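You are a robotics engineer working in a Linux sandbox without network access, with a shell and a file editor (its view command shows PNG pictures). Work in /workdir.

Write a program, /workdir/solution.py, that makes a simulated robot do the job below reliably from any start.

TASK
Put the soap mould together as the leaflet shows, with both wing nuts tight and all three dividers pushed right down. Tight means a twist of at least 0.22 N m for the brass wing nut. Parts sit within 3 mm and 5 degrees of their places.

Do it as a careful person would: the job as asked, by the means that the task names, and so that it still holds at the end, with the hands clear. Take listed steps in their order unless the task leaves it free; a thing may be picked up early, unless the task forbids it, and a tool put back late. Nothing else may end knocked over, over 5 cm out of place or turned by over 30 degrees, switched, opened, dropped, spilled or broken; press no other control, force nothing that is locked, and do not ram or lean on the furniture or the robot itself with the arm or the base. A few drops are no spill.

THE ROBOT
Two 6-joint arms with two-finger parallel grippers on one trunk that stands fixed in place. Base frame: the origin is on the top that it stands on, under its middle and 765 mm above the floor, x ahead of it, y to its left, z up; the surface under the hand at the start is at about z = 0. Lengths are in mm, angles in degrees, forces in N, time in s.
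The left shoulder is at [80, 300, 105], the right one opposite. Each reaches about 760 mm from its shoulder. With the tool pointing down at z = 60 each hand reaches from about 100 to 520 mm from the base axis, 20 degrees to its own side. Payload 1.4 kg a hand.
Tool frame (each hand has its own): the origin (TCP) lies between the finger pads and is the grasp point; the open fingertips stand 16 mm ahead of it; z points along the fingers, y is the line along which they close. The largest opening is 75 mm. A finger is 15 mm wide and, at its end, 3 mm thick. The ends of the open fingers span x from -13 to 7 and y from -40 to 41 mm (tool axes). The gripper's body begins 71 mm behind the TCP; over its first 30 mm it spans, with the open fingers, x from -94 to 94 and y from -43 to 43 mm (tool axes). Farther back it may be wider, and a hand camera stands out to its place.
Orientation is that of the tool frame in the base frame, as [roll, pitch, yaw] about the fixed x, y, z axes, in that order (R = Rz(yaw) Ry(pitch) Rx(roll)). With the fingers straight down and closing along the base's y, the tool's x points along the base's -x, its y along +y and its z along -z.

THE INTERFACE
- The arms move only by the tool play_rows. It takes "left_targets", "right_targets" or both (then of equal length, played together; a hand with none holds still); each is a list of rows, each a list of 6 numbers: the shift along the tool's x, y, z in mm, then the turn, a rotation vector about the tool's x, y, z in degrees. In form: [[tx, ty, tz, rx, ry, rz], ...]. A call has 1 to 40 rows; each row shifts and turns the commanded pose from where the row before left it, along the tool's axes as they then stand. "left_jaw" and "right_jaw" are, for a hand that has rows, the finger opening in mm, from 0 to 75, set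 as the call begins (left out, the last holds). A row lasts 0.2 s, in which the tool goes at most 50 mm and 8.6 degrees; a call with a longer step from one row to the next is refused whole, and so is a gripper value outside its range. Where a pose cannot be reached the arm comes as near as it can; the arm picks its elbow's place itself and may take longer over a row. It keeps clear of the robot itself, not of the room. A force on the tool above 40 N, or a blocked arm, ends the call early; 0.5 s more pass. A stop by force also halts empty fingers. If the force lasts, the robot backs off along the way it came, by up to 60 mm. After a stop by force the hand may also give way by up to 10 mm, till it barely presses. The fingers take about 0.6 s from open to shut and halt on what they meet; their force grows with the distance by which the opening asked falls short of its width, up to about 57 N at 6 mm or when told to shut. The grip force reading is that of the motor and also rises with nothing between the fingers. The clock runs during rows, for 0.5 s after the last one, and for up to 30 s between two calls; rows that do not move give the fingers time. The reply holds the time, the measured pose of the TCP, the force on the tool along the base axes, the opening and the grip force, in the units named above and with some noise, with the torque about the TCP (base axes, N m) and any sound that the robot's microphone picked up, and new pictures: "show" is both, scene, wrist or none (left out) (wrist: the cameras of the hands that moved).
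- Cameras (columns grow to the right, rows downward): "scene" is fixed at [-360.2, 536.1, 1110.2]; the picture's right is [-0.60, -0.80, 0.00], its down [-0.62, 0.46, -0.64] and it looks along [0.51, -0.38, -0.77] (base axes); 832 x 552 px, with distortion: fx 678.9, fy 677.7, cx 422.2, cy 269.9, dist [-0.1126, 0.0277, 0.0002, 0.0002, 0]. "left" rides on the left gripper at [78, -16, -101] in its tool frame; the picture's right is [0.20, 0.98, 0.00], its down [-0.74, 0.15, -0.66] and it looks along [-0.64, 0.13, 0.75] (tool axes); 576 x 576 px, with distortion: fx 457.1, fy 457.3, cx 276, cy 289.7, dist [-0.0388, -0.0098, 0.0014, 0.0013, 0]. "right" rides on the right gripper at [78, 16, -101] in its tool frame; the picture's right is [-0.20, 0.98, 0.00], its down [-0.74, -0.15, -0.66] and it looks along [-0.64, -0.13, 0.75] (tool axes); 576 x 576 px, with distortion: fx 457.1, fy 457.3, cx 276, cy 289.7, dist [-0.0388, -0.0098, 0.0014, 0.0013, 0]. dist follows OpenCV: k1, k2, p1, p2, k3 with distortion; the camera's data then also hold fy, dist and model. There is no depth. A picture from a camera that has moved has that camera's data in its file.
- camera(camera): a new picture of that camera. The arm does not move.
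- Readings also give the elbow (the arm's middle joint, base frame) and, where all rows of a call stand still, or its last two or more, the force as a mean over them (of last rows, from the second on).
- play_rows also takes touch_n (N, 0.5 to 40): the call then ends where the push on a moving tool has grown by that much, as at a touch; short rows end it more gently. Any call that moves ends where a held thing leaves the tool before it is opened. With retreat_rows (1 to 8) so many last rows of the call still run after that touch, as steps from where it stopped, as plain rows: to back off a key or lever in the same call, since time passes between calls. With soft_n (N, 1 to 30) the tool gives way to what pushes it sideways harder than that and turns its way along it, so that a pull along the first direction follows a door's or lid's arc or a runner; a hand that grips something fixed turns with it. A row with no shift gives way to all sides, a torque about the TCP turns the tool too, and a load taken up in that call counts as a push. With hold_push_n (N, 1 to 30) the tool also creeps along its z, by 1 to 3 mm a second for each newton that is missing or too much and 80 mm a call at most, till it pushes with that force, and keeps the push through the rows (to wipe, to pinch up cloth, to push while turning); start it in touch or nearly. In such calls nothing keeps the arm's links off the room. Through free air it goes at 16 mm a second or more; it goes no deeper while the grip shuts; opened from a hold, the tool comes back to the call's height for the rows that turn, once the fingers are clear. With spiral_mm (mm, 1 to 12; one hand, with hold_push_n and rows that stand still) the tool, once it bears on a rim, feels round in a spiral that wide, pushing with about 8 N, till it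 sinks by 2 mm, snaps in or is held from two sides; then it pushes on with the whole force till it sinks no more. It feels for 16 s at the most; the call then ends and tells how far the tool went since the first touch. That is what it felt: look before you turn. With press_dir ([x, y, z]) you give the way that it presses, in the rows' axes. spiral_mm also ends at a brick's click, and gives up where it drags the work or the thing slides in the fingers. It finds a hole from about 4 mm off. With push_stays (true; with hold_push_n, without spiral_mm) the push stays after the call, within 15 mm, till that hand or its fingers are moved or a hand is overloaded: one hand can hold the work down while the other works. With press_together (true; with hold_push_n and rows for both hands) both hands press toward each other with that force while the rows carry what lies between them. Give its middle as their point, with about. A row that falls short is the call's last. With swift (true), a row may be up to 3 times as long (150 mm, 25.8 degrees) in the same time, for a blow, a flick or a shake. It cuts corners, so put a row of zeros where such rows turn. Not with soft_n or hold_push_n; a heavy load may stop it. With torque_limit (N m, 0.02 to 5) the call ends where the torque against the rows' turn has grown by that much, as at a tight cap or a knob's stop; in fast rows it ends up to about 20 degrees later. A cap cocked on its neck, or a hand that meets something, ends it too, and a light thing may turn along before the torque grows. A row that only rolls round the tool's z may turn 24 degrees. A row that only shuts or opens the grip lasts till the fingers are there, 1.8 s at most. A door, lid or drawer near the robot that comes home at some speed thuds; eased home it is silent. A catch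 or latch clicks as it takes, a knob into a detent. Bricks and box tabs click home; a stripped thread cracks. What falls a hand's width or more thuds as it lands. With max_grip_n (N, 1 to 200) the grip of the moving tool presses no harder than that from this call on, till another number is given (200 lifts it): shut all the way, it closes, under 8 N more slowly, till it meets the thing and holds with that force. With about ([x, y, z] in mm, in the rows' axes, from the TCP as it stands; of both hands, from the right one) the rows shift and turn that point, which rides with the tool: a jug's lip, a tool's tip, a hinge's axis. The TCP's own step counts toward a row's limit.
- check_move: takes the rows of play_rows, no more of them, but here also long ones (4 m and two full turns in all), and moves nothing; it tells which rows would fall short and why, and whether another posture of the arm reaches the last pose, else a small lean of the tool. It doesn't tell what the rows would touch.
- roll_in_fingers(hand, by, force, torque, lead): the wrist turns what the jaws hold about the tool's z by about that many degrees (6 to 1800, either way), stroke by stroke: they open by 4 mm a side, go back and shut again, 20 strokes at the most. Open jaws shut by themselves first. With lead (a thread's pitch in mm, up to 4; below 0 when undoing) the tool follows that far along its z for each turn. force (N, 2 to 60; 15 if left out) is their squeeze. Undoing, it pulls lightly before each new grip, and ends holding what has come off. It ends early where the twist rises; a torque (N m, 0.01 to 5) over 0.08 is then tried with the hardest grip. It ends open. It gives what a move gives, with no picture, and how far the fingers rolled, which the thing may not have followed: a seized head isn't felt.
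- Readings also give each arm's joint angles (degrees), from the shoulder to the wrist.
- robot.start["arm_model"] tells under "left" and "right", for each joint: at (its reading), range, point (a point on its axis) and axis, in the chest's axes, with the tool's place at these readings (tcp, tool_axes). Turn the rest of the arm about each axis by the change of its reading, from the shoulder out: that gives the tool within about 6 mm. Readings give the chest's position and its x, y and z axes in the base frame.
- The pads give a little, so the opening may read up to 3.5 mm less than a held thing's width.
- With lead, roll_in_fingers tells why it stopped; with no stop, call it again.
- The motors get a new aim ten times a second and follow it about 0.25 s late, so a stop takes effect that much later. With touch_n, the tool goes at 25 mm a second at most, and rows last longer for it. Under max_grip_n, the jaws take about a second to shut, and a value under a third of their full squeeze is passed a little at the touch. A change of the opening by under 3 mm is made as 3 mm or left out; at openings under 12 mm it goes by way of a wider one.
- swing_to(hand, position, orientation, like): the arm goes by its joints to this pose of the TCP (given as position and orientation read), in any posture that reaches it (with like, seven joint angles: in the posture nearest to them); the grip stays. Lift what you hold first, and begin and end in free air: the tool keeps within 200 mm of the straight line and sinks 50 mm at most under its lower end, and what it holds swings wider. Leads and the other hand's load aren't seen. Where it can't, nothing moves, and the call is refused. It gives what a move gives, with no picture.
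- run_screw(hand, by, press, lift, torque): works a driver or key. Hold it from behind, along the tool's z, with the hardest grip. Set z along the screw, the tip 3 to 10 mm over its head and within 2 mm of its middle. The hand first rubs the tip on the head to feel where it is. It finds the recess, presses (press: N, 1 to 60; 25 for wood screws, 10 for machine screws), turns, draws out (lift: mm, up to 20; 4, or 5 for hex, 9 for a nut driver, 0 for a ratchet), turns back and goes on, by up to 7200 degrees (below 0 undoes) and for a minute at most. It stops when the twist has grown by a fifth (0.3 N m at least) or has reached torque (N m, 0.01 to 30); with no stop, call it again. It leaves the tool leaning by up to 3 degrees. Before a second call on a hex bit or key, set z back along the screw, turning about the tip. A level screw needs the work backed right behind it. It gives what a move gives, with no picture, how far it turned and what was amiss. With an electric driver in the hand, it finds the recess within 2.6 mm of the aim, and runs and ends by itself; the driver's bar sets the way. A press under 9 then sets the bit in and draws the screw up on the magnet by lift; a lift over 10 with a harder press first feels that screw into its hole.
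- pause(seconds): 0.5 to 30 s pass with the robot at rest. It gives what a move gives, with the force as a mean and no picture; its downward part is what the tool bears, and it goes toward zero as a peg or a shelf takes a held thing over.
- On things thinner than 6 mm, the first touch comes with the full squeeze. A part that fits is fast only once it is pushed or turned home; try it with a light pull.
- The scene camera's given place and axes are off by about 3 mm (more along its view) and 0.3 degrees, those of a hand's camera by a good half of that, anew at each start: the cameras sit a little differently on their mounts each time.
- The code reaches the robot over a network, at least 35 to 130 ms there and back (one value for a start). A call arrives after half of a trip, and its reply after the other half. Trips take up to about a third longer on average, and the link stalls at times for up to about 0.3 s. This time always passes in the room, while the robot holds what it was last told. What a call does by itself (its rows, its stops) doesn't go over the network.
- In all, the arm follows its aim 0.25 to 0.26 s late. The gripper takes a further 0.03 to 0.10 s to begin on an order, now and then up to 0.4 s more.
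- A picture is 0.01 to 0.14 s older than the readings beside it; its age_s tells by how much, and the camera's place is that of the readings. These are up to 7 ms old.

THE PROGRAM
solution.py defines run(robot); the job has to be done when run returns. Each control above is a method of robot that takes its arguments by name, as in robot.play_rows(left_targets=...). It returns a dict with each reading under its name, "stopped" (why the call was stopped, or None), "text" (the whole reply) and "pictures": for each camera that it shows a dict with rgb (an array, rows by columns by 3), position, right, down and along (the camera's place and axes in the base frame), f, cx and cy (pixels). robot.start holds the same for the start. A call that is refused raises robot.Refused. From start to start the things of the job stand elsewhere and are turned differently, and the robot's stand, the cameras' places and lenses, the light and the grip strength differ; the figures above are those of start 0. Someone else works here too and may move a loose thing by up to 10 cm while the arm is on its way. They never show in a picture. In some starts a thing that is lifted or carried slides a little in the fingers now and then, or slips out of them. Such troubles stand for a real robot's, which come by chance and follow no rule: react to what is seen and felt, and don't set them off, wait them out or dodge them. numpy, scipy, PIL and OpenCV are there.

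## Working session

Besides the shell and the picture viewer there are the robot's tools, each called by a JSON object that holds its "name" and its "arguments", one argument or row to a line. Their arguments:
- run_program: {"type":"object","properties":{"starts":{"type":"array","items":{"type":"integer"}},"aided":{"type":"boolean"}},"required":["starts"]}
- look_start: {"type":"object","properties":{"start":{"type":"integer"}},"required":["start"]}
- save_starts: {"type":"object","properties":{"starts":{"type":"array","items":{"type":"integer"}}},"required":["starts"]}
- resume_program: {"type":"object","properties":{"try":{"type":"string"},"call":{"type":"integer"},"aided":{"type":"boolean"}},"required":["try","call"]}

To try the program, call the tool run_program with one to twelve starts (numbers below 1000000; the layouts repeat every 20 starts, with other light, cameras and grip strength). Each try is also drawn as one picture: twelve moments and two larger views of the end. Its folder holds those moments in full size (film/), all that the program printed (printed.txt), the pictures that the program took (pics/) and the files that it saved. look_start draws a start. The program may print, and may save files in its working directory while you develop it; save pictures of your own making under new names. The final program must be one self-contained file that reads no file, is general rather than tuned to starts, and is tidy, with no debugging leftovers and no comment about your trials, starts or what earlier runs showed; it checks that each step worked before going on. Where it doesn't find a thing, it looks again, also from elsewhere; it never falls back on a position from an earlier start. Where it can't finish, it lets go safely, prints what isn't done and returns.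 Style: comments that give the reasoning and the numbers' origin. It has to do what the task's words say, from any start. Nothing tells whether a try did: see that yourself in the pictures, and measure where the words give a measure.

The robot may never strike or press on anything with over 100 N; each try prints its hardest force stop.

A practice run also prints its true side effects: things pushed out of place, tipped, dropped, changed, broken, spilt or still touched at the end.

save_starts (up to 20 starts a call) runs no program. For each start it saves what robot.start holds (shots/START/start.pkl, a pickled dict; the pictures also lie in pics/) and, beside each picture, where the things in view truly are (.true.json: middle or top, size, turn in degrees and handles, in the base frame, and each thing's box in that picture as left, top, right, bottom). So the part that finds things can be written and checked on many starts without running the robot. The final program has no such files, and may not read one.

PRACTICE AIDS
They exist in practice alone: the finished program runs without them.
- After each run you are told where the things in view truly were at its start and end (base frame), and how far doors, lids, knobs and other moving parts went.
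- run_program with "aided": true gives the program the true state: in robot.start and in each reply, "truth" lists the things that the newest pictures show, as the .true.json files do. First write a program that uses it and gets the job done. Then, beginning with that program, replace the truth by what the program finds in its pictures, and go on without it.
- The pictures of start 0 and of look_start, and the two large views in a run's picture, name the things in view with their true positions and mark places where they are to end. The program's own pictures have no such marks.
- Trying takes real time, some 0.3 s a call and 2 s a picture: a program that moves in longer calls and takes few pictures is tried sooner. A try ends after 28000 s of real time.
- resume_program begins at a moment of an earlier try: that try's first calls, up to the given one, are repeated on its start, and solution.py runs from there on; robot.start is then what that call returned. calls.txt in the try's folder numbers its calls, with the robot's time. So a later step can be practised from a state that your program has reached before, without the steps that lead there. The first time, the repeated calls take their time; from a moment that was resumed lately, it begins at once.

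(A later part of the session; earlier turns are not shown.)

```bash
cd /workdir && cat src/70_grasps.py | head -330
```

```text
# ----------------------------------------------------------------------------
# Choosing how to take a part and where to put it
# ----------------------------------------------------------------------------

class Grasps:
    """Ways to hold one kind of part across one width: tool poses in the part's frame, with their costs.

    slack widens the check on the width, and press is how much farther the hand is aimed before it shuts.
    With `spare`, they leave the part's upper edge free for the other hand.
    """

    def __init__(self, width, poses, costs, kind=None, slack=0, press=0, spare=False):
        self.width, self.poses, self.costs = width, poses, costs
        self.slack, self.press, self.spare = slack, press, spare
        if kind:
            # Only the pads may touch the part.
            points = np.vstack([hand_points(1, width + 6), CAMERA_POINTS[-1]])
            room = np.where(points[:, 2] > -40, 1.5, 8.0)
            fits = np.array([(SHAPES[kind].depth(apply(T, points)) < -room).all() for T in poses])
            self.poses, self.costs = poses[fits], costs[fits]


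def pinch(x, z):
    """From a point between the pads (tool axes) to the tool, when it points down."""
    return DOWN @ shift(-x, 0, -z)


def mirrored(offsets):
    return np.unique(np.outer(offsets, (-1, 1)))


def face_grasps(kind, thickness, height, offsets, depths):
    """By a plate's two faces, from its upper edge; the hand may lean in the plate's plane to gain reach.

    The deeper the grip, the farther the plate can slide in it without falling.
    """
    x, depth, flip, lean = grid(mirrored(offsets), depths, (0, 180), np.arange(-40, 41, 5.0))
    poses = shift(x, 0, height - depth) @ turn(Z, flip) @ turn(Y, lean) @ pinch(-2, 9)
    return Grasps(thickness, poses, (lean / 20) ** 2 + np.abs(x) / 15 + (max(depths) - depth) / 5, kind)


def spare_grasps(kind, thickness, height, offsets):
    """By a plate's two faces, from its lower edge or from an end."""
    reach = SHAPES[kind].corners[:, 0].max() - 14
    spots = np.array([(x, 14, 180) for x in mirrored(offsets)] + [(s * reach, 0.4 * height, 90 * s) for s in (-1, 1)])
    i, flip, lean = grid(range(len(spots)), (0, 180), np.arange(-40, 41, 20.0))
    x, z, way = spots[i].T
    poses = shift(x, 0, z) @ turn(Y, way) @ turn(Z, flip) @ turn(Y, lean) @ pinch(-2, 9)
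    return Grasps(thickness, poses, 1 + (lean / 30) ** 2 + np.abs(x) / 15, kind, spare=True)


def edge_grasps(kind, thickness, height, offsets, depths):
    """A plate that has fallen flat, by its upper and lower edge; depths are those of the fingertips.

    If it lies aslant, the hand may be askew to it by 12 degrees: both edges then still meet the pads.
    """
    x, depth, face, flip, lean, skew = grid(mirrored(offsets), depths, (-90, 90), (0, 180), np.arange(-30, 31, 15.0), (0, -12, 12))
    hands = turn(Z, flip) @ turn(Y, lean) @ pinch(0, FINGER_TIP)
    tips = apply(hands, FINGER_POINTS)[..., 2].min(1) + height / 2 * np.abs(skew) * RAD
    poses = shift(x, 0, height / 2) @ turn(X, face + skew) @ shift(z=thickness / 2 - depth - tips) @ hands
    costs = 2 + (lean / 20) ** 2 + np.abs(x) / 25 + (max(depths) - depth) / 2 + np.abs(skew) / 4
    # A divider is so thin that the fingertips have to rest on what it lies on; 3 mm give about 6 N.
    return Grasps(height, poses, costs, kind, press=3 * (thickness < 6))


def lug_grasps():
    """An end by the sides of its lug, at best as deep as the pads reach: then the hand can lean across the plate."""
    y, ahead, flip, lean = grid((-20, -26, -32), (9, 2, -5), (90, 270), np.r_[-120:-59:15, -45:46:5, 60:121:15])
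    poses = shift(0, y, 49) @ turn(Z, flip) @ turn(Y, lean) @ pinch(-2, ahead)
    return Grasps(29.5, poses, (ahead + 5) / 3 + np.minimum((lean / 20) ** 2, 5) - (y + 20) / 16, "end")


def wing_grasps():
    """A nut by its wing tips, from any side. Lying, they are only 5 mm up, so the pads' very ends must do."""
    pads = np.array([(-1, 7, 0), (-1, 12.4, 1), (3, 13.6, 3), (-4.5, 13.3, 3)])
    leans = np.r_[10:31:10, 40:77:4, 80:180:10]
    i, flip, lean = grid(range(len(pads)), (90, 270), np.r_[0, 180, leans, -leans])
    poses = shift(z=WING_TIP[1]) @ turn(X, lean) @ turn(Z, flip) @ pinch(pads[i, 0], pads[i, 1])
    return Grasps(2 * WING_TIP[0], poses, pads[i, 2] + np.minimum(np.abs(lean) / 40, 1), "nut")


def boss_grasps(from_below):
    """A nut by the round of its boss, with the fingers on either side of the wings' plane."""
    depth, flip, lean = grid((5.5, 3.5), (0, 180), np.arange(-36, 37, 12.0))
    middle = shift(z=5.5) @ turn(Y, 180 * from_below)
    poses = middle @ shift(z=5.5 - depth) @ turn(Z, flip) @ turn(Y, lean) @ pinch(-1, 12)
    return Grasps(17.6, poses, 0.5 + (lean / 30) ** 2 + (depth < 5) * 0.5, "nut", spare=from_below)


def bore_grasps():
    """A lying nut by the rim of its bore, if a wing tip can't be got at. Any deeper, a finger would jam between the wings."""
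    tilt, flip, lean = grid((-NUT_LYING, -103, -90, 90, 103, NUT_LYING), (0, 180), np.arange(-30, 31, 10.0))
    rim = shift(0, -6.5 * np.sign(tilt), 5.5) @ turn(X, tilt)
    return Grasps(12.0, rim @ turn(Z, flip) @ turn(Y, lean) @ pinch(-1, 14),
                  9 + (lean / 15) ** 2 + (np.abs(tilt) - 90) / 10, slack=2)


def one_wing_grasps():
    """A last resort: a nut by the faces of one wing. That takes least room, as where it has fallen into the mould."""
    wing, flip, lean = grid((0, 180), (0, 180), np.arange(-30, 181, 15.0))
    return Grasps(4.5, turn(Z, wing) @ shift(16, 0, 16) @ turn(Y, lean) @ turn(Z, flip) @ pinch(-1, 12), 20 + 0 * lean, "nut")


def pushing_hands():
    """The nearly shut hand as a pusher, in all turns, with its lowest point at height 0."""
    yaw, lean, roll = grid(np.arange(0, 360, 45.0), (10, 28, 42), np.arange(0, 360, 45.0))
    hands = turn(Z, yaw) @ turn(Y, lean) @ turn(Z, roll) @ pinch(0, FINGER_TIP)
    return Grasps(10.0, shift(z=-apply(hands, hand_points(1, 10))[..., 2].min(1)) @ hands, 0 * yaw)


def pressing_hands():
    """The shut fingertips across a plate's upper edge, so that they can't slide off it."""
    yaw, lean, sway = grid((50, 90, 130, 230, 270, 310), np.arange(-30, 31, 10.0), np.arange(-30, 31, 10.0))
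    return Grasps(0.0, turn(Y, sway) @ turn(X, lean / 2) @ turn(Z, yaw) @ pinch(0, FINGER_TIP), 0 * yaw)


PUSHERS, PRESSERS = pushing_hands(), pressing_hands()
GRASPS = {
    "side": [face_grasps("side", 12, 60, (0, 20, 70, 113), (14, 22, 30)), spare_grasps("side", 12, 60, (0, 40, 100)),
             edge_grasps("side", 12, 60, (0, 28, 56, 84, 113), (9.5, 6))],
    "end": [face_grasps("end", 12, 56, (28, 36, 66), (12, 20)), lug_grasps(), spare_grasps("end", 12, 56, (28, 66)),
            edge_grasps("end", 12, 56, (28, 35, 67), (12, 9, 6, 4))],
    "long": [face_grasps("long", 4, 68, (0, 12, 50, 82), (12, 22, 32)), spare_grasps("long", 4, 68, (0, 40, 80)),
             edge_grasps("long", 4, 68, (0, 16, 48, 66, 84), [3.2])],
    "short": [face_grasps("short", 4, 68, (17, 23, 37), (2, 6, 10, 15)), spare_grasps("short", 4, 68, (20, 37)),
              edge_grasps("short", 4, 68, (0, 14, 26, 37), [3.2])],
    "nut": [wing_grasps(), boss_grasps(False), boss_grasps(True), bore_grasps(), one_wing_grasps()],
}
LIFT = 40.0                             # the open fingers then clear the part's top by 15 mm
# How high above its seat a part can first meet something, and how much higher it is brought in.
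ENTRY = {"side": 4.0, "end": 56.0, "long": 56.0, "short": 68.0, "nut": STUD_TOP - WALL_TOP - NUT_BITES}
HOVER = 12.0
# The heights at which it has to find a way in: groove, half-lap and stud, ribs, between the sides, half-lap.
GATES = {"side": [4.0], "end": [28.0], "long": [55.0], "short": [56.0, 34.0], "nut": [ENTRY["nut"]]}
DIVIDERS = ("long", "short")
SNUG = 24.0                             # they are a push fit, which begins to hold somewhere below that height
SQUARE = 3.5                            # the task's 5 degrees, less what a picture may be off
# Within these a part is in its seat: mm aside, mm too high, degrees of lean, degrees of swivel.
SEATED = {"side": (3, 3, 5, SQUARE), "end": (3, 3, 5, SQUARE), "nut": (3, 3, 12, 180),
          "long": (3, SNUG, 20, SQUARE), "short": (6, SNUG, 40, 20)}
TAKE_GAP, LEAVE_GAP = 18.0, 9.0         # by how much the fingers are wider than the part


def awkwardness(arm, terrain, places, grasps, gap, moves):
    """For each place of a part and each grasp: a cost, infinite where the hand can't be there.

    moves are further poses of the part for each place, which the arm must reach too.
    """
    costs = np.full((len(places), len(grasps.poses)), np.inf)
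    opening = min(grasps.width + gap, 75)
    hand = hand_points(arm.side, opening)
    # The cheap tests come first: the lean, the surface that the part is on, the joints' ranges.
    rims = hand[ConvexHull(hand).vertices]
    up = places[:, None, None, 2] @ grasps.poses
    lowest = (up[..., 0, :3] @ rims.T).min(-1) + up[..., 0, 3]
    i, j = np.nonzero((up[..., 0, 2] < -np.cos(60 * RAD)) & (lowest > 0.3))
    margin = np.full(len(i), np.inf)
    for poses in moves + [places]:
        q = arm.limb.solve(poses[i] @ grasps.poses[j])
        margin = np.minimum(margin, joint_margin(q))
        # The estimate of the arm may yet change by a degree or two.
        i, j, q, margin = (a[(margin > 2.5) & ~arm.shuns(q)] for a in (i, j, q, margin))
    with arm.holding(None):
        for k in range(0, len(i), 1500):
            some = slice(k, k + 1500)
            tools = places[i[some]] @ grasps.poses[j[some]]
            points = apply(tools.astype(np.float32), hand.astype(np.float32))
            gaps = np.minimum.reduce([arm.own_gap(q[some], opening), arm.link_gap(q[some], terrain) + 8,
                                      arm.gap_to_other(q[some], Arm.PARKED, opening) - 17])
            cost = (1.5 * terrain.hits(points, 4, 1.5) + 0.7 * terrain.hits(points, 8, 3) + (tilt_of(tools @ DOWN) / 35) ** 2
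                    + (9 - margin[some]).clip(0) ** 2 / 12 + ((35 - gaps).clip(0) / 9) ** 2)
            costs[i[some], j[some]] = np.where(terrain.hits(points, 2, 0.3) | (gaps < 10), np.inf, cost)
    return costs


def run_ins(arm, terrain, part, tools, opening):
    """How the open hand gets to these poses on a resting part: straight down, and last along the faces that it will pinch.

    Returns the way back along those faces, and for how far it is to be followed; -1 if there is no way in.
    """
    ways, lengths = unit(UP - tools[:, 2:3, 1] * tools[:, :3, 1]), np.linspace(0, LIFT, 9)
    x, y, z = ways.T[..., None] * lengths
    poses = np.array([shift(x, y, height) @ tools[:, None] for height in (z, LIFT)])
    points = apply(poses[0], hand_points(arm.side, opening))
    barred = terrain.hits(points, 2, 0.3) | (joint_margin(arm.limb.solve(poses)) < 1).any(0)
    good = ~np.logical_or.accumulate(barred & (lengths > 0), 1) & ~Terrain([part]).hits(points, 3, -5.0)
    return ways, np.where(good, lengths, -1).max(1)


def inland(world, points):
    """How far points lie within what is surely table: the stretch between the boards and the arms' feet."""
    corners = np.vstack([apply(b.pose(), b.shape.corners) for b in (world.left_board, world.right_board)] + FOOT_PLATES)
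    edges = ConvexHull(corners[:, :2]).equations
    return -(points[..., :2] @ edges[:, :2].T + edges[:, 2]).max(-1)


def cramped(points):
    """By how much points are nearer than 200 mm to an arm's foot, where the arm has to fold up too tightly."""
    return np.max([200 - norm(points[..., :2] - foot(side)[:2, 3], axis=-1) for side in (-1, 1)], 0).clip(0)


def handy_spots(world, spacing):
    """x and y of spots on the table in easy reach."""
    spots = np.transpose(grid(np.arange(130, 420, spacing), np.arange(-400, 401, spacing)))
    return spots[(cramped(spots) == 0) & (inland(world, spots) > 10)].T


def resting_places(world, terrain, part):
    """Free spots to put a part down between two grasps.

    Returns its poses, what each costs, and the number of the pose in which it ends up.
    """
    shape, nut = part.shape, part.kind == "nut"
    if part.kind not in ("nut", "end", "side"):
        return np.zeros((0, 4, 4)), np.zeros(0), np.zeros(0, int)      # dividers are too thin to stand
    x, y = handy_spots(world, 10.0)
    spots = np.c_[x, y, 0 * x]
    spots[:, 2] = terrain.under(spots)
    ring = circle(0, 0, 0, 28, 16)
    level = np.abs(terrain.under(spots[:, None] + ring) - spots[:, 2:]).max(1) < 1
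    room = sum(terrain.under(spots, margin) < spots[:, 2] + 21 for margin in (30, 45, 60, 80, 100))
    usable = level & (spots[:, 2] < BOARD_TOP + 2) & (room > 1)
    # Roomy ones, spread out, and best where both arms reach.
    merit = np.where(usable, room - np.abs(y) / 100 - np.abs(x - 200) / 150, -np.inf)
    chosen = []
    while len(chosen) < (14 if nut else 7) and np.isfinite(merit.max()):
        chosen.append(np.argmax(merit))
        merit[norm(spots - spots[chosen[-1]], axis=1) < 60] = -np.inf
    # A nut let go leaning rights itself from up to 42 degrees, for its weight sits low in the boss.
    leans = np.array([0, -20, 20, -29, 29] if nut else [0], float)
    spot, yaw, lean = grid(np.array(chosen, int), np.arange(0, 360 if part.kind == "end" else 180, 20.0), leans)
    turns = turn(Z, yaw) @ turn(X, lean)
    poses = shift(*spots[spot].T) @ shift(z=-apply(turns, shape.corners)[..., 2].min(1)) @ turns
    blocked = terrain.hits(apply(poses, shape.points[::4]), 12, -1.0)
    return poses, np.where(blocked, np.inf, (lean / 15) ** 2), np.arange(len(poses)) // len(leans) * len(leans)


class Hold:
    """One arm with one grasp."""

    def __init__(self, arm, grasps, number):
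        self.arm, self.grasp = arm, grasps.poses[number]
        self.width, self.slack, self.press = grasps.width, grasps.slack, grasps.press
        self.opening = min(self.width + TAKE_GAP, 75)


class Carry:
    """One carry: to a seat, to a resting place, or to a pose in the air where the other hand (`heir`) takes over."""

    def __init__(self, cost, hold=None, place=None, seat=None, heir=None):
        self.cost, self.hold, self.place, self.seat, self.heir = cost, hold, place, seat, heir


@functools.lru_cache(maxsize=None)
def hand_model(side, opening):
    """A hand's shape, its outline's points, and the room that each of them needs from the other hand."""
    points = hand_points(side, opening)
    return Shape(hand_pieces(opening) + camera_pieces(side), step=50), points, np.interp(points[:, 2], (-70, 0), (16, 7.5))


class Meeting:
    """A part is passed from hand to hand in the air. The hands come and go along their own fingers."""

    AWAY = 85.0     # from that far, either hand is clear of the other and of the part

    def __init__(self, part, giver, heir):
        self.part, self.holds = part, (giver, heir)

    def tightness(self, limit):
        """By how much the hands lack ample room (mm), at the worst point of their ways; infinite if over the limit."""
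        giver, heir = self.holds
        across = inverse(giver.grasp) @ heir.grasp
        models = hand_model(giver.arm.side, round(min(giver.width + LEAVE_GAP, 75))), hand_model(heir.arm.side, round(heir.opening))
        shut = hand_model(giver.arm.side, round(giver.width)), hand_model(heir.arm.side, round(heir.width))
        backs = shift(z=np.linspace(0, -self.AWAY, 6))
        lack = 0.0
        # A few points of the shut hands settle most cases.
        for pair, poses, stride in ((shut, across, 9), (shut, across, 1), ((shut[0], models[1]), across @ backs, 1),
                                    ((models[0], shut[1]), inverse(backs) @ across, 1)):
            for (shape, _, _), (_, points, room), T in zip(pair, pair[::-1], (poses, inverse(poses))):
                lack = max(lack, (shape.depth(apply(T, points[::stride])) + room[::stride]).max())
                if lack > limit:
                    return np.inf
        apart_enough = all(gap_between(hand_balls(giver.arm.side, a, giver.opening),
                                       hand_balls(heir.arm.side, across @ b, heir.opening)) > 22 - 2.5 * limit
                           for a, b in (backs[[0, -1]], backs[[-1, 0]]))
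        return lack if apart_enough else np.inf

    def place(self, terrain):
        """The pose of the part that leaves both arms most room, and its cost; infinite if there is none."""
        left, right = sorted(self.holds, key=lambda hold: -hold.arm.side)
        # Start from the pose in which the hands point at each other along y.
        y = unit(right.grasp[:3, 2] - left.grasp[:3, 2] + (left.grasp[:3, 3] - right.grasp[:3, 3]) / 200)
        x = unit(np.cross(y, np.eye(3)[np.argmin(np.abs(y))]))
        square = shift()
        square[:3, :3] = x, y, np.cross(x, y)
        ahead, up, yaw, pitch, roll = grid((210, 290), (170, 240), np.arange(-60, 61, 20), np.arange(0, 360, 20), np.arange(-40, 41, 20))
        places = shift(ahead, 0, up) @ turn(Z, yaw) @ turn(X, roll) @ turn(Y, pitch) @ square @ shift(*-self.part.shape.middle)
        postures = [hold.arm.limb.solve(places[:, None] @ hold.grasp @ shift(z=[0, -self.AWAY])) for hold in self.holds]
        margin = np.min([joint_margin(q) - 180 * hold.arm.shuns(q) for q, hold in zip(postures, self.holds)], (0, 2))
        best = np.argsort(-margin)[:min((margin > 6).sum(), 60)]
        if not len(best):
            return None, np.inf
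        places, postures = places[best], [q[best] for q in postures]
        costs, balls = (25 - margin[best]).clip(0) ** 2 / 100 + places[:, 2, 3] / 1000, []
        for hold, q in zip(self.holds, postures):
            with hold.arm.holding(None):
                balls.append(hold.arm.balls(q[:, 0], hold.opening))
                costs[hold.arm.crowding(q[:, 1], terrain, hold.opening, alone=True) > 0] = np.inf
            with hold.arm.holding(apply(inverse(hold.grasp), self.part.shape.points)):
                costs[hold.arm.crowding(q[:, 0], terrain, hold.opening, alone=True) > 0] = np.inf
        (links, hand), (other_links, other_hand) = balls
        for a, b in ((links, other_links), (links, other_hand), (hand, other_links)):
            costs[gap_between(a, b) < 22] = np.inf
        return places[np.argmin(costs)], costs.min()


class Plan:
    """The cheapest ways to bring a part to one of the seats (poses on the base).

    Where no grasp does for both ends of the way, the part is put down in between, or passed to the other hand.
    """

    HOP = 12.0      # one more carry is worse than any but a very awkward grasp
    PASS = 14.0     # and passing it in the air is more delicate still
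    PUSH = 42.0     # a push, and then the usual cost of a way with one stop

    def __init__(self, arms, world, part, seats):
        self.arms, self.world, self.part, self.seats = arms, world, part, seats
```

```bash
cd /workdir && sed -n 330,510p src/70_grasps.py
```

```text
        self.arms, self.world, self.part, self.seats = arms, world, part, seats
        self.options = [(arm, grasps) for arm in arms for grasps in GRASPS[part.kind]]
        self.terrain = arms[0].terrain(without=part)
        self.here, self.goals = shift(z=np.clip(world.sinking(part), 0, 3)) @ part.pose(), world.base.pose() @ seats
        self.places, self.extra, self.ends_up = resting_places(world, self.terrain, part)
        self.onward = None

    def seating(self, arm, grasps):
        """Costs of putting the part on each seat with each grasp."""
        moves = [shift(z=max(ENTRY[self.part.kind] + HOVER, LIFT)) @ self.goals]
        return awkwardness(arm, self.terrain, self.goals, grasps, LEAVE_GAP, moves)

    def stopping(self, arm, grasps, over=0.0):
        """Costs of holding the part at each resting place, or that far over it, with each grasp."""
        return awkwardness(arm, self.terrain, shift(z=over) @ self.places, grasps, TAKE_GAP, [shift(z=LIFT) @ self.places])

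    def with_stops(self, seating, stopping):
        """Costs of leaving the part on each seat, and then at each resting place with all that must follow."""
        return np.vstack([seating, stopping + (self.onward[self.ends_up] + self.extra + self.HOP)[:, None]])

    def look_ahead(self):
        """Works out, for each resting place, what the rest of the way costs from there, with up to three more stops."""
        if self.onward is None:
            stops = [self.stopping(*option) for option in self.options]
            seatings = self.costs = [self.seating(*option) for option in self.options]
            for _ in range(3):
                self.onward = np.min([(stop + grasps.costs + cost.min(0)).min(1)
                                      for stop, cost, (_, grasps) in zip(stops, self.costs, self.options)], 0)
                self.costs = [self.with_stops(*pair) for pair in zip(seatings, stops)]

    def cheapest(self, options, totals):
        """The best carry, given for each arm and set of grasps a table of costs by place and grasp."""
        k = int(np.argmin([t.min() for t in totals]))
        i, number = np.unravel_index(np.argmin(totals[k]), totals[k].shape)
        place = np.concatenate([self.goals, self.places])[i]
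        return Carry(totals[k].min(), Hold(*options[k], number), place, self.seats[i] if i < len(self.seats) else None)

    def passing(self, options, takes, best):
        """A carry to the other hand that does better than `best`, given the costs of the first grasps; else `best`."""
        def ranked(options, costs):
            return sorted(((cost[n], Hold(*option, n)) for option, cost in zip(options, costs)
                           for n in np.flatnonzero(np.isfinite(cost))), key=lambda pair: pair[0])

        rests = [grasps.costs + cost.min(0) for (_, grasps), cost in zip(self.options, self.costs)]
        # From a spare grasp it can nearly always be passed back.
        least = {arm: min(rest.min() for (a, _), rest in zip(self.options, rests) if a is arm) for arm, _ in self.options}
        rests = [np.minimum(rest, grasps.costs + self.PASS + 2 + least[arm.other]) if grasps.spare else rest
                 for (arm, grasps), rest in zip(self.options, rests)]
        pairs = [(a + self.PASS + b, giver, heir) for (a, giver), (b, heir)
                 in itertools.product(ranked(options, takes), ranked(self.options, rests)) if giver.arm is not heir.arm]
        tries = 80
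        for cost, giver, heir in sorted(pairs, key=lambda pair: pair[0]):
            if cost > best.cost - 0.5 or not tries:
                break
            meeting = Meeting(self.part, giver, heir)
            cost += 1.5 * meeting.tightness(2.5)
            if cost < best.cost:
                tries -= 1
                place, extra = meeting.place(self.terrain)
                if cost + extra < best.cost:
                    best = Carry(cost + extra, giver, place, heir=heir)
        return best

    def taking(self, arm, grasps):
        """Costs of picking the part up where it is, with each grasp."""
        above = [shift(z=lift_of(self.world, self.part)) @ self.here[None]]
        costs = awkwardness(arm, self.terrain, self.here[None], grasps, TAKE_GAP, above)[0] + grasps.costs
        some = np.flatnonzero(np.isfinite(costs))
        _, lengths = run_ins(arm, self.terrain, self.part, self.here @ grasps.poses[some], min(grasps.width + TAKE_GAP, 75))
        costs[some[lengths < 0]] = np.inf
        return costs

    def from_rest(self):
        """The next carry of the part from where it is; its cost is infinite if there is none."""
        takes = [self.taking(*option) for option in self.options]
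        carry = self.cheapest(self.options, [take + self.seating(*o) for take, o in zip(takes, self.options)])
        if carry.cost > self.HOP and np.isfinite(np.concatenate(takes)).any():
            self.look_ahead()
            carry = self.cheapest(self.options, [take + cost for take, cost in zip(takes, self.costs)])
            carry = self.passing(self.options, takes, carry)
        return carry

    def in_place(self):
        """A hold on a part that stands in its seat already."""
        carry = self.cheapest(self.options, [awkwardness(arm, self.terrain, self.goals, grasps, TAKE_GAP, [shift(z=LIFT) @ self.goals])
                                             + grasps.costs for arm, grasps in self.options])
        if np.isinf(carry.cost):
            raise NoWay(f"no hand can get at the {self.part.kind}")
        return carry.hold

    def from_hand(self, arm):
        """Where to bring the part, as it now sits in that hand."""
        option = (arm, Grasps(arm.limb.opening + 1, inverse(self.part.relative())[None], np.zeros(1)))
        seating = self.seating(*option)
        if seating.min() <= self.HOP:
            return self.cheapest([option], [seating])
        self.look_ahead()
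        # If the fingertips stand out below the part, it is let go from a little higher.
        stopping = np.minimum(self.stopping(*option, 1), self.stopping(*option, 5) + 3)
        return self.passing([option], [np.zeros(1)], self.cheapest([option], [self.with_stops(seating, stopping)]))

    def push(self, random, earlier):
        """A push that brings a loose part to where more grasps reach it: the arm, the tool's first pose and its way.

        Pushed low and through its middle it hardly turns, so that comes first; after two `earlier` pushes,
        the other manners get their turn. The arm is None if there is no such push.
        """
        manners = collections.deque((aside, high) for high in (False, True) for aside in (0, -0.7, 0.7))
        manners.rotate(-max(earlier - 1, 0))
        pushes = (self.best_push(random, *manner) for manner in manners)
        return next((push for push in pushes if push[0]), (None, None, None))

    def best_push(self, random, aside, high):
        """The fingertips pass `aside` of the part's middle (1: at its rim), low or so `high` that it topples."""
        part, terrain, world = self.part, self.terrain, self.world
        points = apply(self.here, np.vstack([part.shape.points, part.shape.skin]))
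        heading, length, behind = grid(np.arange(0, 360, 15.0), (25.0, 50.0, 90.0), (14.0, 28.0))
        frames = shift(*part.middle()[:2]) @ turn(Z, heading)
        frames = frames @ shift(y=aside * np.abs(apply(inverse(frames), points)[..., 1]).max(1))
        (x, y, z), forward = np.moveaxis(apply(inverse(frames), points), -1, 0), frames[:, :3, 0]
        top = np.where(np.abs(y) < 7, z, 0).max(1)
        fronts = [np.where((np.abs(y - s) < 3.5) & (z > high * top[:, None] - 10), x, 200).min(1) for s in (-3.5, 3.5)]
        stations = [frames @ shift(np.minimum(*fronts) - behind + share * (length + behind - 4)) for share in (0, 0.33, 0.67, 1)]
        ground = np.max([terrain.under(T[:, :3, 3], 10) for T in stations], 0)
        level = np.maximum(ground + np.clip(0.3 * (top - ground), 1.5, 4), high * top - 10)
        stations = [shift(z=level) @ T for T in stations]
        moves = [shift(*(share * length * forward.T)) for share in (0.33, 0.67, 1)]
        # As a part topples, its lowest 25 mm stay more or less where they are.
        still = points[:, 2].min() + 25 if high else -1
        free = points[points[:, 2] > np.maximum(terrain.under(points) - 3, still)]
        blocked = (level > top - 1.5) | (level < still) | np.any([terrain.hits(apply(T, free), 0, -4.0) for T in moves], 0)
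        # It may go neither toward the table's edge, nor so near a foot that no hand could get behind it again.
        here, there = part.middle(), part.middle() + length[:, None] * forward
        blocked |= (inland(world, there) < min(inland(world, here), 0)) | (cramped(there) > max(cramped(here), 80))
        ends = moves[-1] @ self.here
        choice = sum(np.exp(-(awkwardness(arm, terrain, ends, g, TAKE_GAP, []) + g.costs) / 5).sum(1) for arm, g in self.options)
        costs = (length + behind) / 40 + (cramped(there) + (80 - inland(world, there)).clip(0)) / 8 - 2 * np.log(choice + 0.01)
        costs += (np.abs(fronts[0] - fronts[1]) / 2 - 4).clip(0, 10)     # the fingertips would slide along a slanting edge
        costs += random.normal(0, 0.5, len(costs))      # keeps a push that did no good from being repeated
        stations, forward, costs = [T[~blocked] for T in stations], forward[~blocked], costs[~blocked]
        # Fingers that point the way they go would wedge if they touched the ground.
        costs = costs[:, None] + 12 * (forward @ PUSHERS.poses[:, :3, 2].T).clip(0)
        best = (np.inf, None, None, None)
        for arm in self.arms:
            totals = costs + awkwardness(arm, arm.terrain(), stations[0], PUSHERS, 0, [shift(z=LIFT) @ stations[0]])
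            totals += sum(awkwardness(arm, terrain, T, PUSHERS, 0, [shift(z=LIFT) @ T]) for T in stations[1:]) / 3
            hand = hand_points(arm.side, PUSHERS.width)
            for i, j in zip(*np.unravel_index(np.argsort(totals, axis=None), totals.shape)):
                if totals[i, j] >= best[0]:
                    break
                first, way = stations[0][i] @ PUSHERS.poses[j], (stations[-1] - stations[0])[i, :3, 3]
                # A thin plate may stand between two stations, so the whole way is checked, every 3 mm or less.
                if not terrain.hits(apply(shift(*np.linspace(0, way, 40).T) @ first, hand), 4, 0.3).any():
                    best = totals[i, j], arm, first, way
        return best[1:]


def lift_of(world, part):
    """How far a part has to rise to be free: out of the mould, or out of a rack (15 mm high)."""
    return ENTRY[part.kind] + HOVER if part.parent is world.base and part.kind != "side" else LIFT


def seats_of(kind):
    """For each place of that kind of part, the poses on the base in which it sits right."""
    half = turn(Z, np.array([0.0, 180.0]))
    return {"side": [shift(0, s * GROOVE_Y, GROOVE_FLOOR) @ half for s in (-1, 1)],
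            "end": [shift(s * NOTCH_X, 0, BASE_TOP) @ turn(Z, np.array([90.0 * s])) for s in (-1, 1)],
            "nut": [shift(s * STUD_X, 0, WALL_TOP + NUT_BITES) @ turn(Z, np.arange(0, 360, 20.0)) for s in (-1, 1)],
            "long": [shift(0, 0, BASE_TOP) @ half],
            "short": [shift(s * SLOT_X, 0, BASE_TOP) @ turn(Z, 90) @ half for s in (-1, 1)]}[kind]


def seat_of(part):
    """Of the right poses for a seated part, the one that it is nearest to."""
    seats = seats_of(part.kind)[part.seat]
    return seats[np.argmin(apart(seats, part.relative())[1])]


def proud(part, error):
    """How far the higher end of a part stands above its seat, given its pose's error as a shift and a turn."""
    return error[2] + abs(error[4]) * RAD * part.shape.corners[:, 0].max()
```

```bash
cd /workdir && cat src/60_arm.py
```

```text
# ----------------------------------------------------------------------------
# Moving without touching anything
# ----------------------------------------------------------------------------

class Trouble(Exception):
    """A step didn't work out. The job looks again and retries, or gives up."""


class NoWay(Trouble):
    """A move was found to be impossible before it began."""


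class Terrain:
    """A map of the heights of the known things. The hands always come from above, so it is enough."""

    CORNER, CELLS = np.array([-260.0, -760.0]), (1040, 1520)      # cells of 1 mm

    def __init__(self, bodies):
        pieces = [apply(b.pose(), p) for b in bodies for p in b.shape.pieces] + MAST[:1] + FOOT_PLATES
        self.heights = np.zeros(self.CELLS, np.float32)
        for piece in sorted(pieces, key=lambda p: p[:, 2].max()):
            outline = cv2.convexHull(np.rint((piece[:, :2] - self.CORNER)[:, ::-1] * 16).astype(np.int32))
            cv2.fillConvexPoly(self.heights, outline, float(piece[:, 2].max()), shift=4)
        self.widened = {0: self.heights}

    def under(self, points, margin=0):
        """The greatest height within margin of each point."""
        if margin not in self.widened:
            self.widened[margin] = cv2.dilate(self.heights, np.ones((2 * margin + 1,) * 2, np.uint8))
        cells = np.fmin(np.fmax(points[..., :2] - self.CORNER + 0.5, 0), np.array(self.CELLS) - 1)
        i, j = np.moveaxis(cells.astype(int), -1, 0)
        return self.widened[margin][i, j]

    def hits(self, points, margin, above=None):
        """Whether any of the points comes within margin of a thing's side, or within `above` of its top."""
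        return (points[..., 2] < self.under(points, margin) + (margin if above is None else above)).any(-1)


def outline_points(pieces, step):
    """Corners of the pieces, and points along their edges."""
    ends = np.array([e[:2] for p in pieces for e in hull_edges(ConvexHull(p))])
    points = [np.linspace(a, b, int(norm(b - a) / step) + 2) for a, b in ends]
    return np.unique(np.vstack(points).round(1), axis=0)


# The pads' front edge stands at x = 7, says the brief: a little ahead of the finger that the camera sees.
FINGER_POINTS = np.vstack([outline_points(FINGER[:3], 7), outline_points(FINGER[3:], 14), box([7], (0.3, 3), (16, 8, 0))])
PALM_POINTS = np.vstack([box(np.linspace(-94, 8, 6), np.linspace(-45, 45, 5), [-69]), outline_points(PALM[1:], 60)])
CAMERA_POINTS = {side: outline_points(camera_pieces(side), 25) for side in (1, -1)}


def hand_points(side, opening):
    """Points on the outline of a hand and its camera (tool axes)."""
    finger = FINGER_POINTS + (0, opening / 2, 0)
    return np.vstack([finger, finger * (1, -1, 1), PALM_POINTS, CAMERA_POINTS[side]])


def hand_balls(side, tool, opening, load=()):
    """Balls that cover a hand, its camera, and the points of what it holds (tool axes)."""
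    y = opening / 2 + 8
    balls = [(-44, 0, -170, 45), (-44, 0, -115, 42), (85, -16 * side, -110, 33), (30, 0, -123, 25)]
    balls += [(x, s * (y + dy), z, r) for s in (-1, 1)
              for x, dy, z, r in ((-4, -5, 3, 17), (-18, 0, -26, 28), (-15, 6, -65, 30), (-65, 6, -68, 33))]
    balls = np.array(balls + [(*point, 12) for point in load])
    return apply(tool, balls[:, :3]), balls[:, 3]


def gap_between(these, those):
    """The least room between two sets of balls, each given as centres and radii."""
    (a, radii), (b, others) = these, those
    squares = (a * a).sum(-1)[..., None] + (b * b).sum(-1)[..., None, :] - 2 * a @ np.swapaxes(b, -1, -2)
    return (np.sqrt(np.abs(squares)) - radii[:, None] - others).min((-1, -2))


MAST_BALLS = (np.vstack([np.linspace((0, 0, 60), (-162, 0, 545), 12), [(-125, 0, 625)]]), np.r_[48, [32] * 11, 115])


class Arm:
    """Moves one arm. All poses given to it are true ones; it turns them into the robot's own readings."""

    PARKED = np.array([-5.0, 2, 78, 75, 90, 0])     # high over its own board, with the hand drawn in
    NOTHING = np.array([[0, 0, -60.0]])             # a point between the fingers stands for no load
    # Where the camera has a clear view: between the open fingers, away from the gripper's body, and beyond either fingertip.
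    RAYS = np.array([(0, -0.22, 1), (-0.4, -0.32, 1), (0.4, -0.32, 1)])

    def __init__(self, robot, world, name):
        self.robot, self.world, self.name = robot, world, name
        self.limb, self.side = world.limbs[name], world.limbs[name].side
        self.other = None
        self.aim = self.limb.read       # where the present command would bring the free arm to rest, as read
        self.jaw = self.limb.opening
        self.load, self.grip = None, 0.0    # what it holds, and the opening at which it took that
        self.imagined = None
        self.refused = np.zeros((0, 6))     # postures that lately didn't work out
        self.barred = np.zeros((0, 6))      # postures that the robot never allows
        self.random = np.random.default_rng(1)

    def pose(self):
        return self.limb.tool.pose()

    def play(self, aims, jaw=None, lag=30, **options):
        """Plays rows through these poses (as read), and tells why it was stopped, if it was.

        lag is how far (mm) the soft arm may stay behind without anything being amiss.
        """
        if jaw is not None and jaw != self.jaw:
            self.jaw = options[self.name + "_jaw"] = float(np.clip(jaw, 0, 75))
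        if apart(self.aim, aims[0])[1] > 8.4:       # a row may turn by 8.6 degrees at most
            aims = [between(self.aim, aims[0], 0.5), *aims]
        aims = np.array(aims)
        for i in range(0, len(aims), 40):
            some = aims[i:i + 40]
            rows = to_vector(inverse(np.concatenate([[self.aim], some[:-1]])) @ some)
            reply = self.robot.play_rows(**{self.name + "_targets": rows.tolist()}, **options)
            for limb in self.world.limbs.values():
                limb.note(reply)
            lacking = re.findall(r"short by ([\d.]+) mm", str([reply[key] for key in reply if "out of reach" in key]))
            short = not reply["stopped"] and (any(float(mm) > 1 for mm in lacking) or apart(some[-1], self.limb.read)[0] > lag)
            # A call that ends early leaves the command where the tool is.
            self.aim = self.limb.read if reply["stopped"] or short else some[-1]
            self.check_grip()
            self.other.check_grip()
            if short:
                self.shun(solve_joints(self.side, some[-1]))
                raise Trouble(f"the {self.name} arm fell short")
            if reply["stopped"]:
                return reply["stopped"]
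        return None

    def move(self, aims, jaw=None, **options):
        """The same where no stop is to be expected."""
        stopped = self.play(aims, jaw, **options)
        if stopped:
            raise Trouble(f"the {self.name} arm was stopped: {stopped}")

    def check_grip(self):
        """The thinnest part holds the fingers 3 mm apart, so they close by more than half of that if it slips out."""
        part, opening = self.load, self.limb.opening
        if part and opening < self.grip - 1.8:
            if opening > 1.5:
                self.grip, part.known = opening, False
                raise Trouble(f"the {part.kind} twisted in the fingers")
            part.place(None, part.pose(), np.zeros(6))
            part.known, self.load = False, None
            raise Trouble(f"the {part.kind} slipped from the fingers")

    def as_read(self, poses):
        """What the robot will read when the tool truly is at these poses."""
        q = self.limb.solve(poses)
        if (joint_margin(q) < -0.5).any():
            raise NoWay(f"the {self.name} arm can't reach there")
        return chain(self.side, q)[-1]

    def steps(self, goal, step=25.0, angle=6.0):
        """Poses on the straight way from the present aim to a true pose."""
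        goal = self.as_read(goal)
        distance, turned = apart(self.aim, goal)
        count = int(max(distance / step, turned / angle)) + 1
        return between(self.aim, goal, np.arange(1, count + 1) / count)

    def learn_rest(self):
        """In free air: friction leaves the arm about 1 mm off at random, sag more steadily; take half of it in."""
        distance, turned = apart(self.aim, self.limb.read)
        self.aim = between(self.aim, self.limb.read, 0.5 if distance < 3 and turned < 1 else 0.85)

    def go(self, goal, within=None, step=15.0):
        """Goes straight to a pose; with `within`, it tries until it is that near (mm) or rests on something."""
        before = self.limb.force[2]
        for _ in range(4 if within else 1):
            self.move(self.steps(goal, step))
            # Friction alone changes the reading by up to 6 N.
            if self.limb.force[2] > max(before, 0) + 8:
                break
            self.learn_rest()
            distance, turned = apart(goal, self.pose())
            if within is None or (distance < within and turned < within / 2):
                break

    def bear_down(self):
        """Presses straight down, with nearly the 40 N that would end a call, till nothing gives; then it eases off.

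        A push fit takes up to 25 N, and the joints' friction adds to the reading. The arm gives 1 mm for 1 to 3 N.
        """
        for _ in range(20):
            height, deeper = self.pose()[2, 3], np.clip((36 - self.limb.force[2]) / 3, 1.5, 7)
            dev("   press", self.pose()[:3, 3], self.limb.force, deeper)  # dev
            if self.play(shift(z=np.linspace(0, -deeper, 4)[1:]) @ self.aim, lag=70) or norm(self.limb.force) > 37:
                break
            if self.limb.force[2] > 32 and height - self.pose()[2, 3] < 0.4 * deeper:
                break
        dev("   pressed", self.pose()[:3, 3], self.limb.force)  # dev
        self.play(self.steps(shift(z=-2) @ self.pose(), 4))

    def set_jaw(self, opening):
        self.play([self.aim], opening)

    @contextlib.contextmanager
    def holding(self, points):
        """For planning: reckons with these points in the hand (tool axes), or with None as an empty hand."""
        self.imagined = self.NOTHING if points is None else points
        try:
            yield
        finally:
            self.imagined = None

    def load_points(self, count):
        """Up to that many points of what the hand holds (tool axes)."""
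        points = self.imagined
        if points is None:
            points = apply(self.load.relative(), self.load.shape.points) if self.load else self.NOTHING
        return points[::len(points) // count + 1]

    def balls(self, q, opening=None):
        """Balls that cover the links, and balls that cover the hand with its load."""
        frames = self.limb.frames(q)
        opening = max(self.limb.opening, self.jaw) if opening is None else opening
        return arm_balls(frames), hand_balls(self.side, frames[-1], opening, self.load_points(24))

    def own_gap(self, q, opening=None):
        """The room that the hand has from its own arm (but for the last links), and either from the camera's mast."""
        (centres, radii), hand = self.balls(q, opening)
        return np.minimum.reduce([gap_between(hand, (centres[..., :-5, :], radii[:-5])),
                                  gap_between(hand, MAST_BALLS), gap_between((centres, radii), MAST_BALLS)])

    def load_gap(self, q):
        """The same for the thing in the hand, which the robot doesn't know of."""
        frames, points = self.limb.frames(q), self.load_points(24)
        (centres, radii), load = arm_balls(frames), (apply(frames[-1], points), np.full(len(points), 8.0))
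        return np.minimum(gap_between(load, (centres[..., :-5, :], radii[:-5])), gap_between(load, MAST_BALLS))

    def link_gap(self, q, terrain):
        """The room under the links; the wrist's motor comes lowest."""
        centres, radii = arm_balls(self.limb.frames(q))
        return np.min([(centres[..., 6:, 2] - share * radii[6:] - terrain.under(centres[..., 6:, :], reach)).min(-1)
                       for share, reach in ((1, 22), (0.7, 45))], 0)

    def shun(self, q):
        self.refused = np.vstack([self.refused, np.nan_to_num(q)])

    def shuns(self, q):
        """Whether postures are like one that didn't work out."""
        return (np.abs(q[..., None, :] - np.vstack([self.refused, self.barred])).max(-1) < 7).any(-1)

    def gap_to_other(self, q, posture=None, opening=None):
        """The room between this arm and the other one, as that stands or in a given posture."""
        others = self.other.balls(self.other.limb.joints.q if posture is None else posture)
        return np.minimum.reduce([gap_between(a, b) for a in self.balls(q, opening) for b in others])

    def crowding(self, q, terrain, opening, alone=False):
        """For postures: 0 with ample room, 1 where it gets close to something, 2 where it may touch.

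        With `alone`, the other arm is taken to be parked, for it can be sent away.
        """
        points = apply(self.limb.frames(q)[-1], np.vstack([hand_points(self.side, opening), self.load_points(250)]))
        gap = np.minimum.reduce([4 + 0.7 * self.own_gap(q, opening), self.load_gap(q), self.link_gap(q, terrain),
                                 self.gap_to_other(q, self.PARKED if alone else None) - 8])
        return np.where(terrain.hits(points, 5) | (gap < 4), 2, terrain.hits(points, 18) | (gap < 20))

    def terrain(self, without=None):
        carried = (self.load, self.other.load, without)
        return Terrain([b for b in self.world.known() if b not in carried])

    def along(self, corners, step, angle):
        """Postures along straight joint moves through the corners, at most that far apart."""
        path = [corners[0]]
        for a, b in zip(corners, corners[1:]):
            tools = chain(self.side, np.linspace(a, b, 9))[-1]
            distances, angles = apart(tools[:-1], tools[1:])
            count = int(8 * max(distances.max() / step, angles.max() / angle)) + 1
            path += list(np.linspace(a, b, count + 1)[1:])

    def route(self, goal, opening):
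        """The shortest of some ways to a posture, with room to spare; the detours lift the hand at either end."""
        start, terrain = self.limb.joints.q, self.terrain()

        def lifted(q, degrees, joints):
            return np.clip(q + degrees * np.array([0, *joints, 0, 0]), LOWER + 3, UPPER - 3)

        # By the shoulder, or by the elbow, which also takes the hand away from the upper arm.
        lifts = [(-1, 0, 1), (-1, 0, 0), (0, -1, 0.5)]
        ways = [[start, goal]]
        ways += [[start, lifted(start, a, joints), lifted(goal, b, joints), goal]
                 for a, b in ((5, 5), (12, 12), (0, 14), (14, 0), (22, 22), (34, 34)) for joints in lifts]
        plain = len(ways)
        for joints in lifts * 17:
            a, b, c = self.random.uniform(0, 30, 3)
            middle = lifted((start + goal) / 2 + self.random.normal(0, (15, 8, 15, 15, 15, 30)), c + 10, joints)
            ways.append([start, lifted(start + self.random.normal(0, 2, 6), a, joints), middle, lifted(goal, b, joints), goal])
        best, refusals = (np.inf, None), 0
        for number, corners in enumerate(ways):
            path = self.along(corners, 9, 3)
            if len(path) >= best[0] or (number >= plain and best[1] is not None):
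                continue
            crowding = self.crowding(path, terrain, opening)
            # It may have to begin in a tight spot, so the first steps are only made costly.
            cost = len(path) + 8 * (crowding ** 2).sum()
            shunned = self.shuns(path)
            if cost < best[0] and not (crowding[3:] == 2).any() and not (shunned[1:] > shunned[:-1]).any():
                if self.objection(path):
                    refusals += 1
                else:
                    best = (cost, corners)
                if refusals > 6:
                    break
        return best[1]

    def objection(self, path):
        """Asks the robot about the way through these postures. Returns why it would fall short, or an empty text."""
        aims = chain(self.side, path[np.linspace(0, len(path) - 1, min(len(path), 40)).astype(int)])[-1]
        rows = to_vector(inverse(np.concatenate([[self.aim], aims[:-1]])) @ aims)
        return self.robot.check_move(**{self.name + "_targets": rows.tolist()})["text"].partition("fall short")[2]

    def require(self, q):
        """Makes sure that the arm can take a posture at all, and sends the other arm out of the way."""
        if joint_margin(q) < 0:
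            raise NoWay(f"the {self.name} arm can't reach there")
        way = np.linspace(self.limb.joints.q, q, 13)[1:]
        if self.gap_to_other(way).min() < 30 and not self.other.load and not np.array_equal(q, self.PARKED):
            with contextlib.suppress(NoWay):
                self.other.park()
        if self.own_gap(q) < 35 and "no clear posture" in self.objection(way):
            self.barred = np.vstack([self.barred, q])
            raise NoWay(f"the {self.name} arm would come too near the robot")

    def travel(self, q, jaw=None):
        """Goes to a posture by a free way."""
        self.require(q)
        opening = self.limb.opening if self.load else max(self.limb.opening, self.jaw if jaw is None else jaw)
        corners = self.route(q, opening)
        if corners is None and not (self.other.parked() or self.other.load or np.array_equal(q, self.PARKED)):
            self.other.park()
            corners = self.route(q, opening)
        if corners is None:
            self.shun(q)
            raise NoWay(f"the {self.name} arm finds no free way")
        # Well under the rows' limits: gentle enough that the soft arm stays on its path.
        path = self.along(corners, 28, 7)
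        # A stop takes effect 0.25 s late, so the hand sinks among the things at no more than 12 mm a row.
        heights = chain(self.side, path)[-1][:, 2, 3]
        rows = np.where(heights[1:] < 170, np.ceil(-np.diff(heights) / 12).clip(1), 1).astype(int)
        path = np.vstack([np.linspace(a, b, count + 1)[1:] for a, b, count in zip(path, path[1:], rows)])
        self.move(chain(self.side, path)[-1], jaw)
        self.learn_rest()

    def parked(self):
        return np.abs(self.limb.joints.q - self.PARKED).max() < 4

    def park(self):
        if not self.parked():
            self.refused = self.refused[np.abs(self.refused - self.PARKED).max(1) > 7]
            self.travel(self.PARKED)

    def clear_above(self, pose):
        """That pose, raised as far as it takes for the hand and its load to be clear of all things."""
        points = np.vstack([hand_points(self.side, self.limb.opening), self.load_points(250)])
        poses = shift(z=np.arange(0, 101, 5.0)) @ pose
        return poses[np.argmin([*self.terrain().hits(apply(poses[:-1], points), 6), False])]

    def rise_clear(self):
        """Rises until the hand and its load are clear, with 10 mm to spare for the arm's sag."""
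        with contextlib.suppress(NoWay):
            for _ in range(5):
                lack = (self.clear_above(self.pose()) - self.pose())[2, 3]
                if lack:
                    self.go(shift(z=min(lack + 10, 25)) @ self.pose(), step=7)

    def snap(self, watch=()):
        """Takes a picture with this hand's camera and corrects the estimate by it."""
        self.picture = self.robot.camera(camera=self.name)["pictures"][self.name]
        return self.world.see(self.world.view(self.name, self.picture), watch)

    def outlooks(self, target, distance, rays, keep_off):
        """The free postures in which the target lies on one of these rays (camera axes), at about that distance."""
        yaw, pitch, far, ray = grid(np.arange(-180, 180, 15.0), (-15, 0, 12, 25, 40, 55), (0.85, 1, 1.2, 1.45), range(len(rays)))
        turns = turn(Z, yaw) @ turn(Y, -pitch) @ DOWN
        ahead = apply(self.limb.camera.relative(), distance * far[:, None] * unit(rays)[ray])
        q = self.limb.solve(shift(*(target - (turns[:, :3, :3] @ ahead[..., None])[..., 0]).T) @ turns)
        # The model of the arm's sag doesn't hold for an upper arm that leans far back.
        q = q[(joint_margin(q) > 4) & (q[:, 1] > -40) & ~self.shuns(q)]
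        q = q[self.crowding(q, self.terrain(), 75, alone=not keep_off and not self.other.load) == 0]
        for posture in keep_off:
            q = q[self.gap_to_other(q, posture, 75) > 25]
        return q

    def viewpoint(self, target, bodies=(), distance=220.0, unlike=(), keep_off=()):
        """A posture from which the camera sees the target point and the bodies well.

        It differs from the ways of looking in `unlike`, and leaves the other arm room for the postures keep_off.
        """
        q = self.outlooks(target, distance, self.RAYS[:1], keep_off)
        if len(q) < 12 and not keep_off:
            # As next to the arm's own foot, where only the picture's sides reach.
            q = self.outlooks(target, distance, self.RAYS, keep_off)
        if not len(q):
            return None
        tools, mount = self.limb.frames(q)[-1], self.limb.camera.relative()
        ways = target - (tools @ mount)[:, :3, 3]
        merit = (distance / norm(ways, axis=1).clip(distance)) ** 1.5 * np.exp(-norm(q - self.limb.joints.q, axis=1) / 500)
        ways = unit(ways)
        for way in unlike:
            merit *= 1 - 0.9 * np.exp(-(norm(ways - way, axis=1) / 0.5) ** 2)
        if not bodies:
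            return q[np.argmax(merit * ways[:, 2] ** 2)]
        best, known, lens = (0, None), self.world.known(), self.limb.lens
        for _ in range(14):
            i = np.argmax(merit)
            camera = tools[i] @ mount
            lens.block(*robot_outline(self.limb, self.other.limb, camera, tools[i], 75))
            c = Contour(lens, camera, bodies, known)
            # What counts is the body that shows least, and then the first one.
            shown = np.bincount(c.owner, c.weights, len(bodies))
            best = max(best, (merit[i] * shown[0] * min(shown.min(), 40), q[i]), key=lambda b: b[0])
            merit = np.where(norm(ways - ways[i], axis=1) < 0.25, 0, merit)
            if not merit.any():
                break
        return best[1]

    def look_at(self, target, bodies, distance, unlike=(), keep_off=()):
        """Takes a picture from such a viewpoint, watching the first body. Returns the verdicts, or None if it can't."""
        for _ in range(3):
            q = self.viewpoint(target, bodies, distance, unlike, keep_off)
            if q is None:
                break
            try:
                self.travel(q, 75)
            except NoWay:
                dev("  no way to a viewpoint", self.name, q)  # dev
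                continue
            return self.snap(bodies[:1])
        return None

    def line_of_sight(self, target):
        return unit(target - self.limb.camera.pose()[:3, 3])
```

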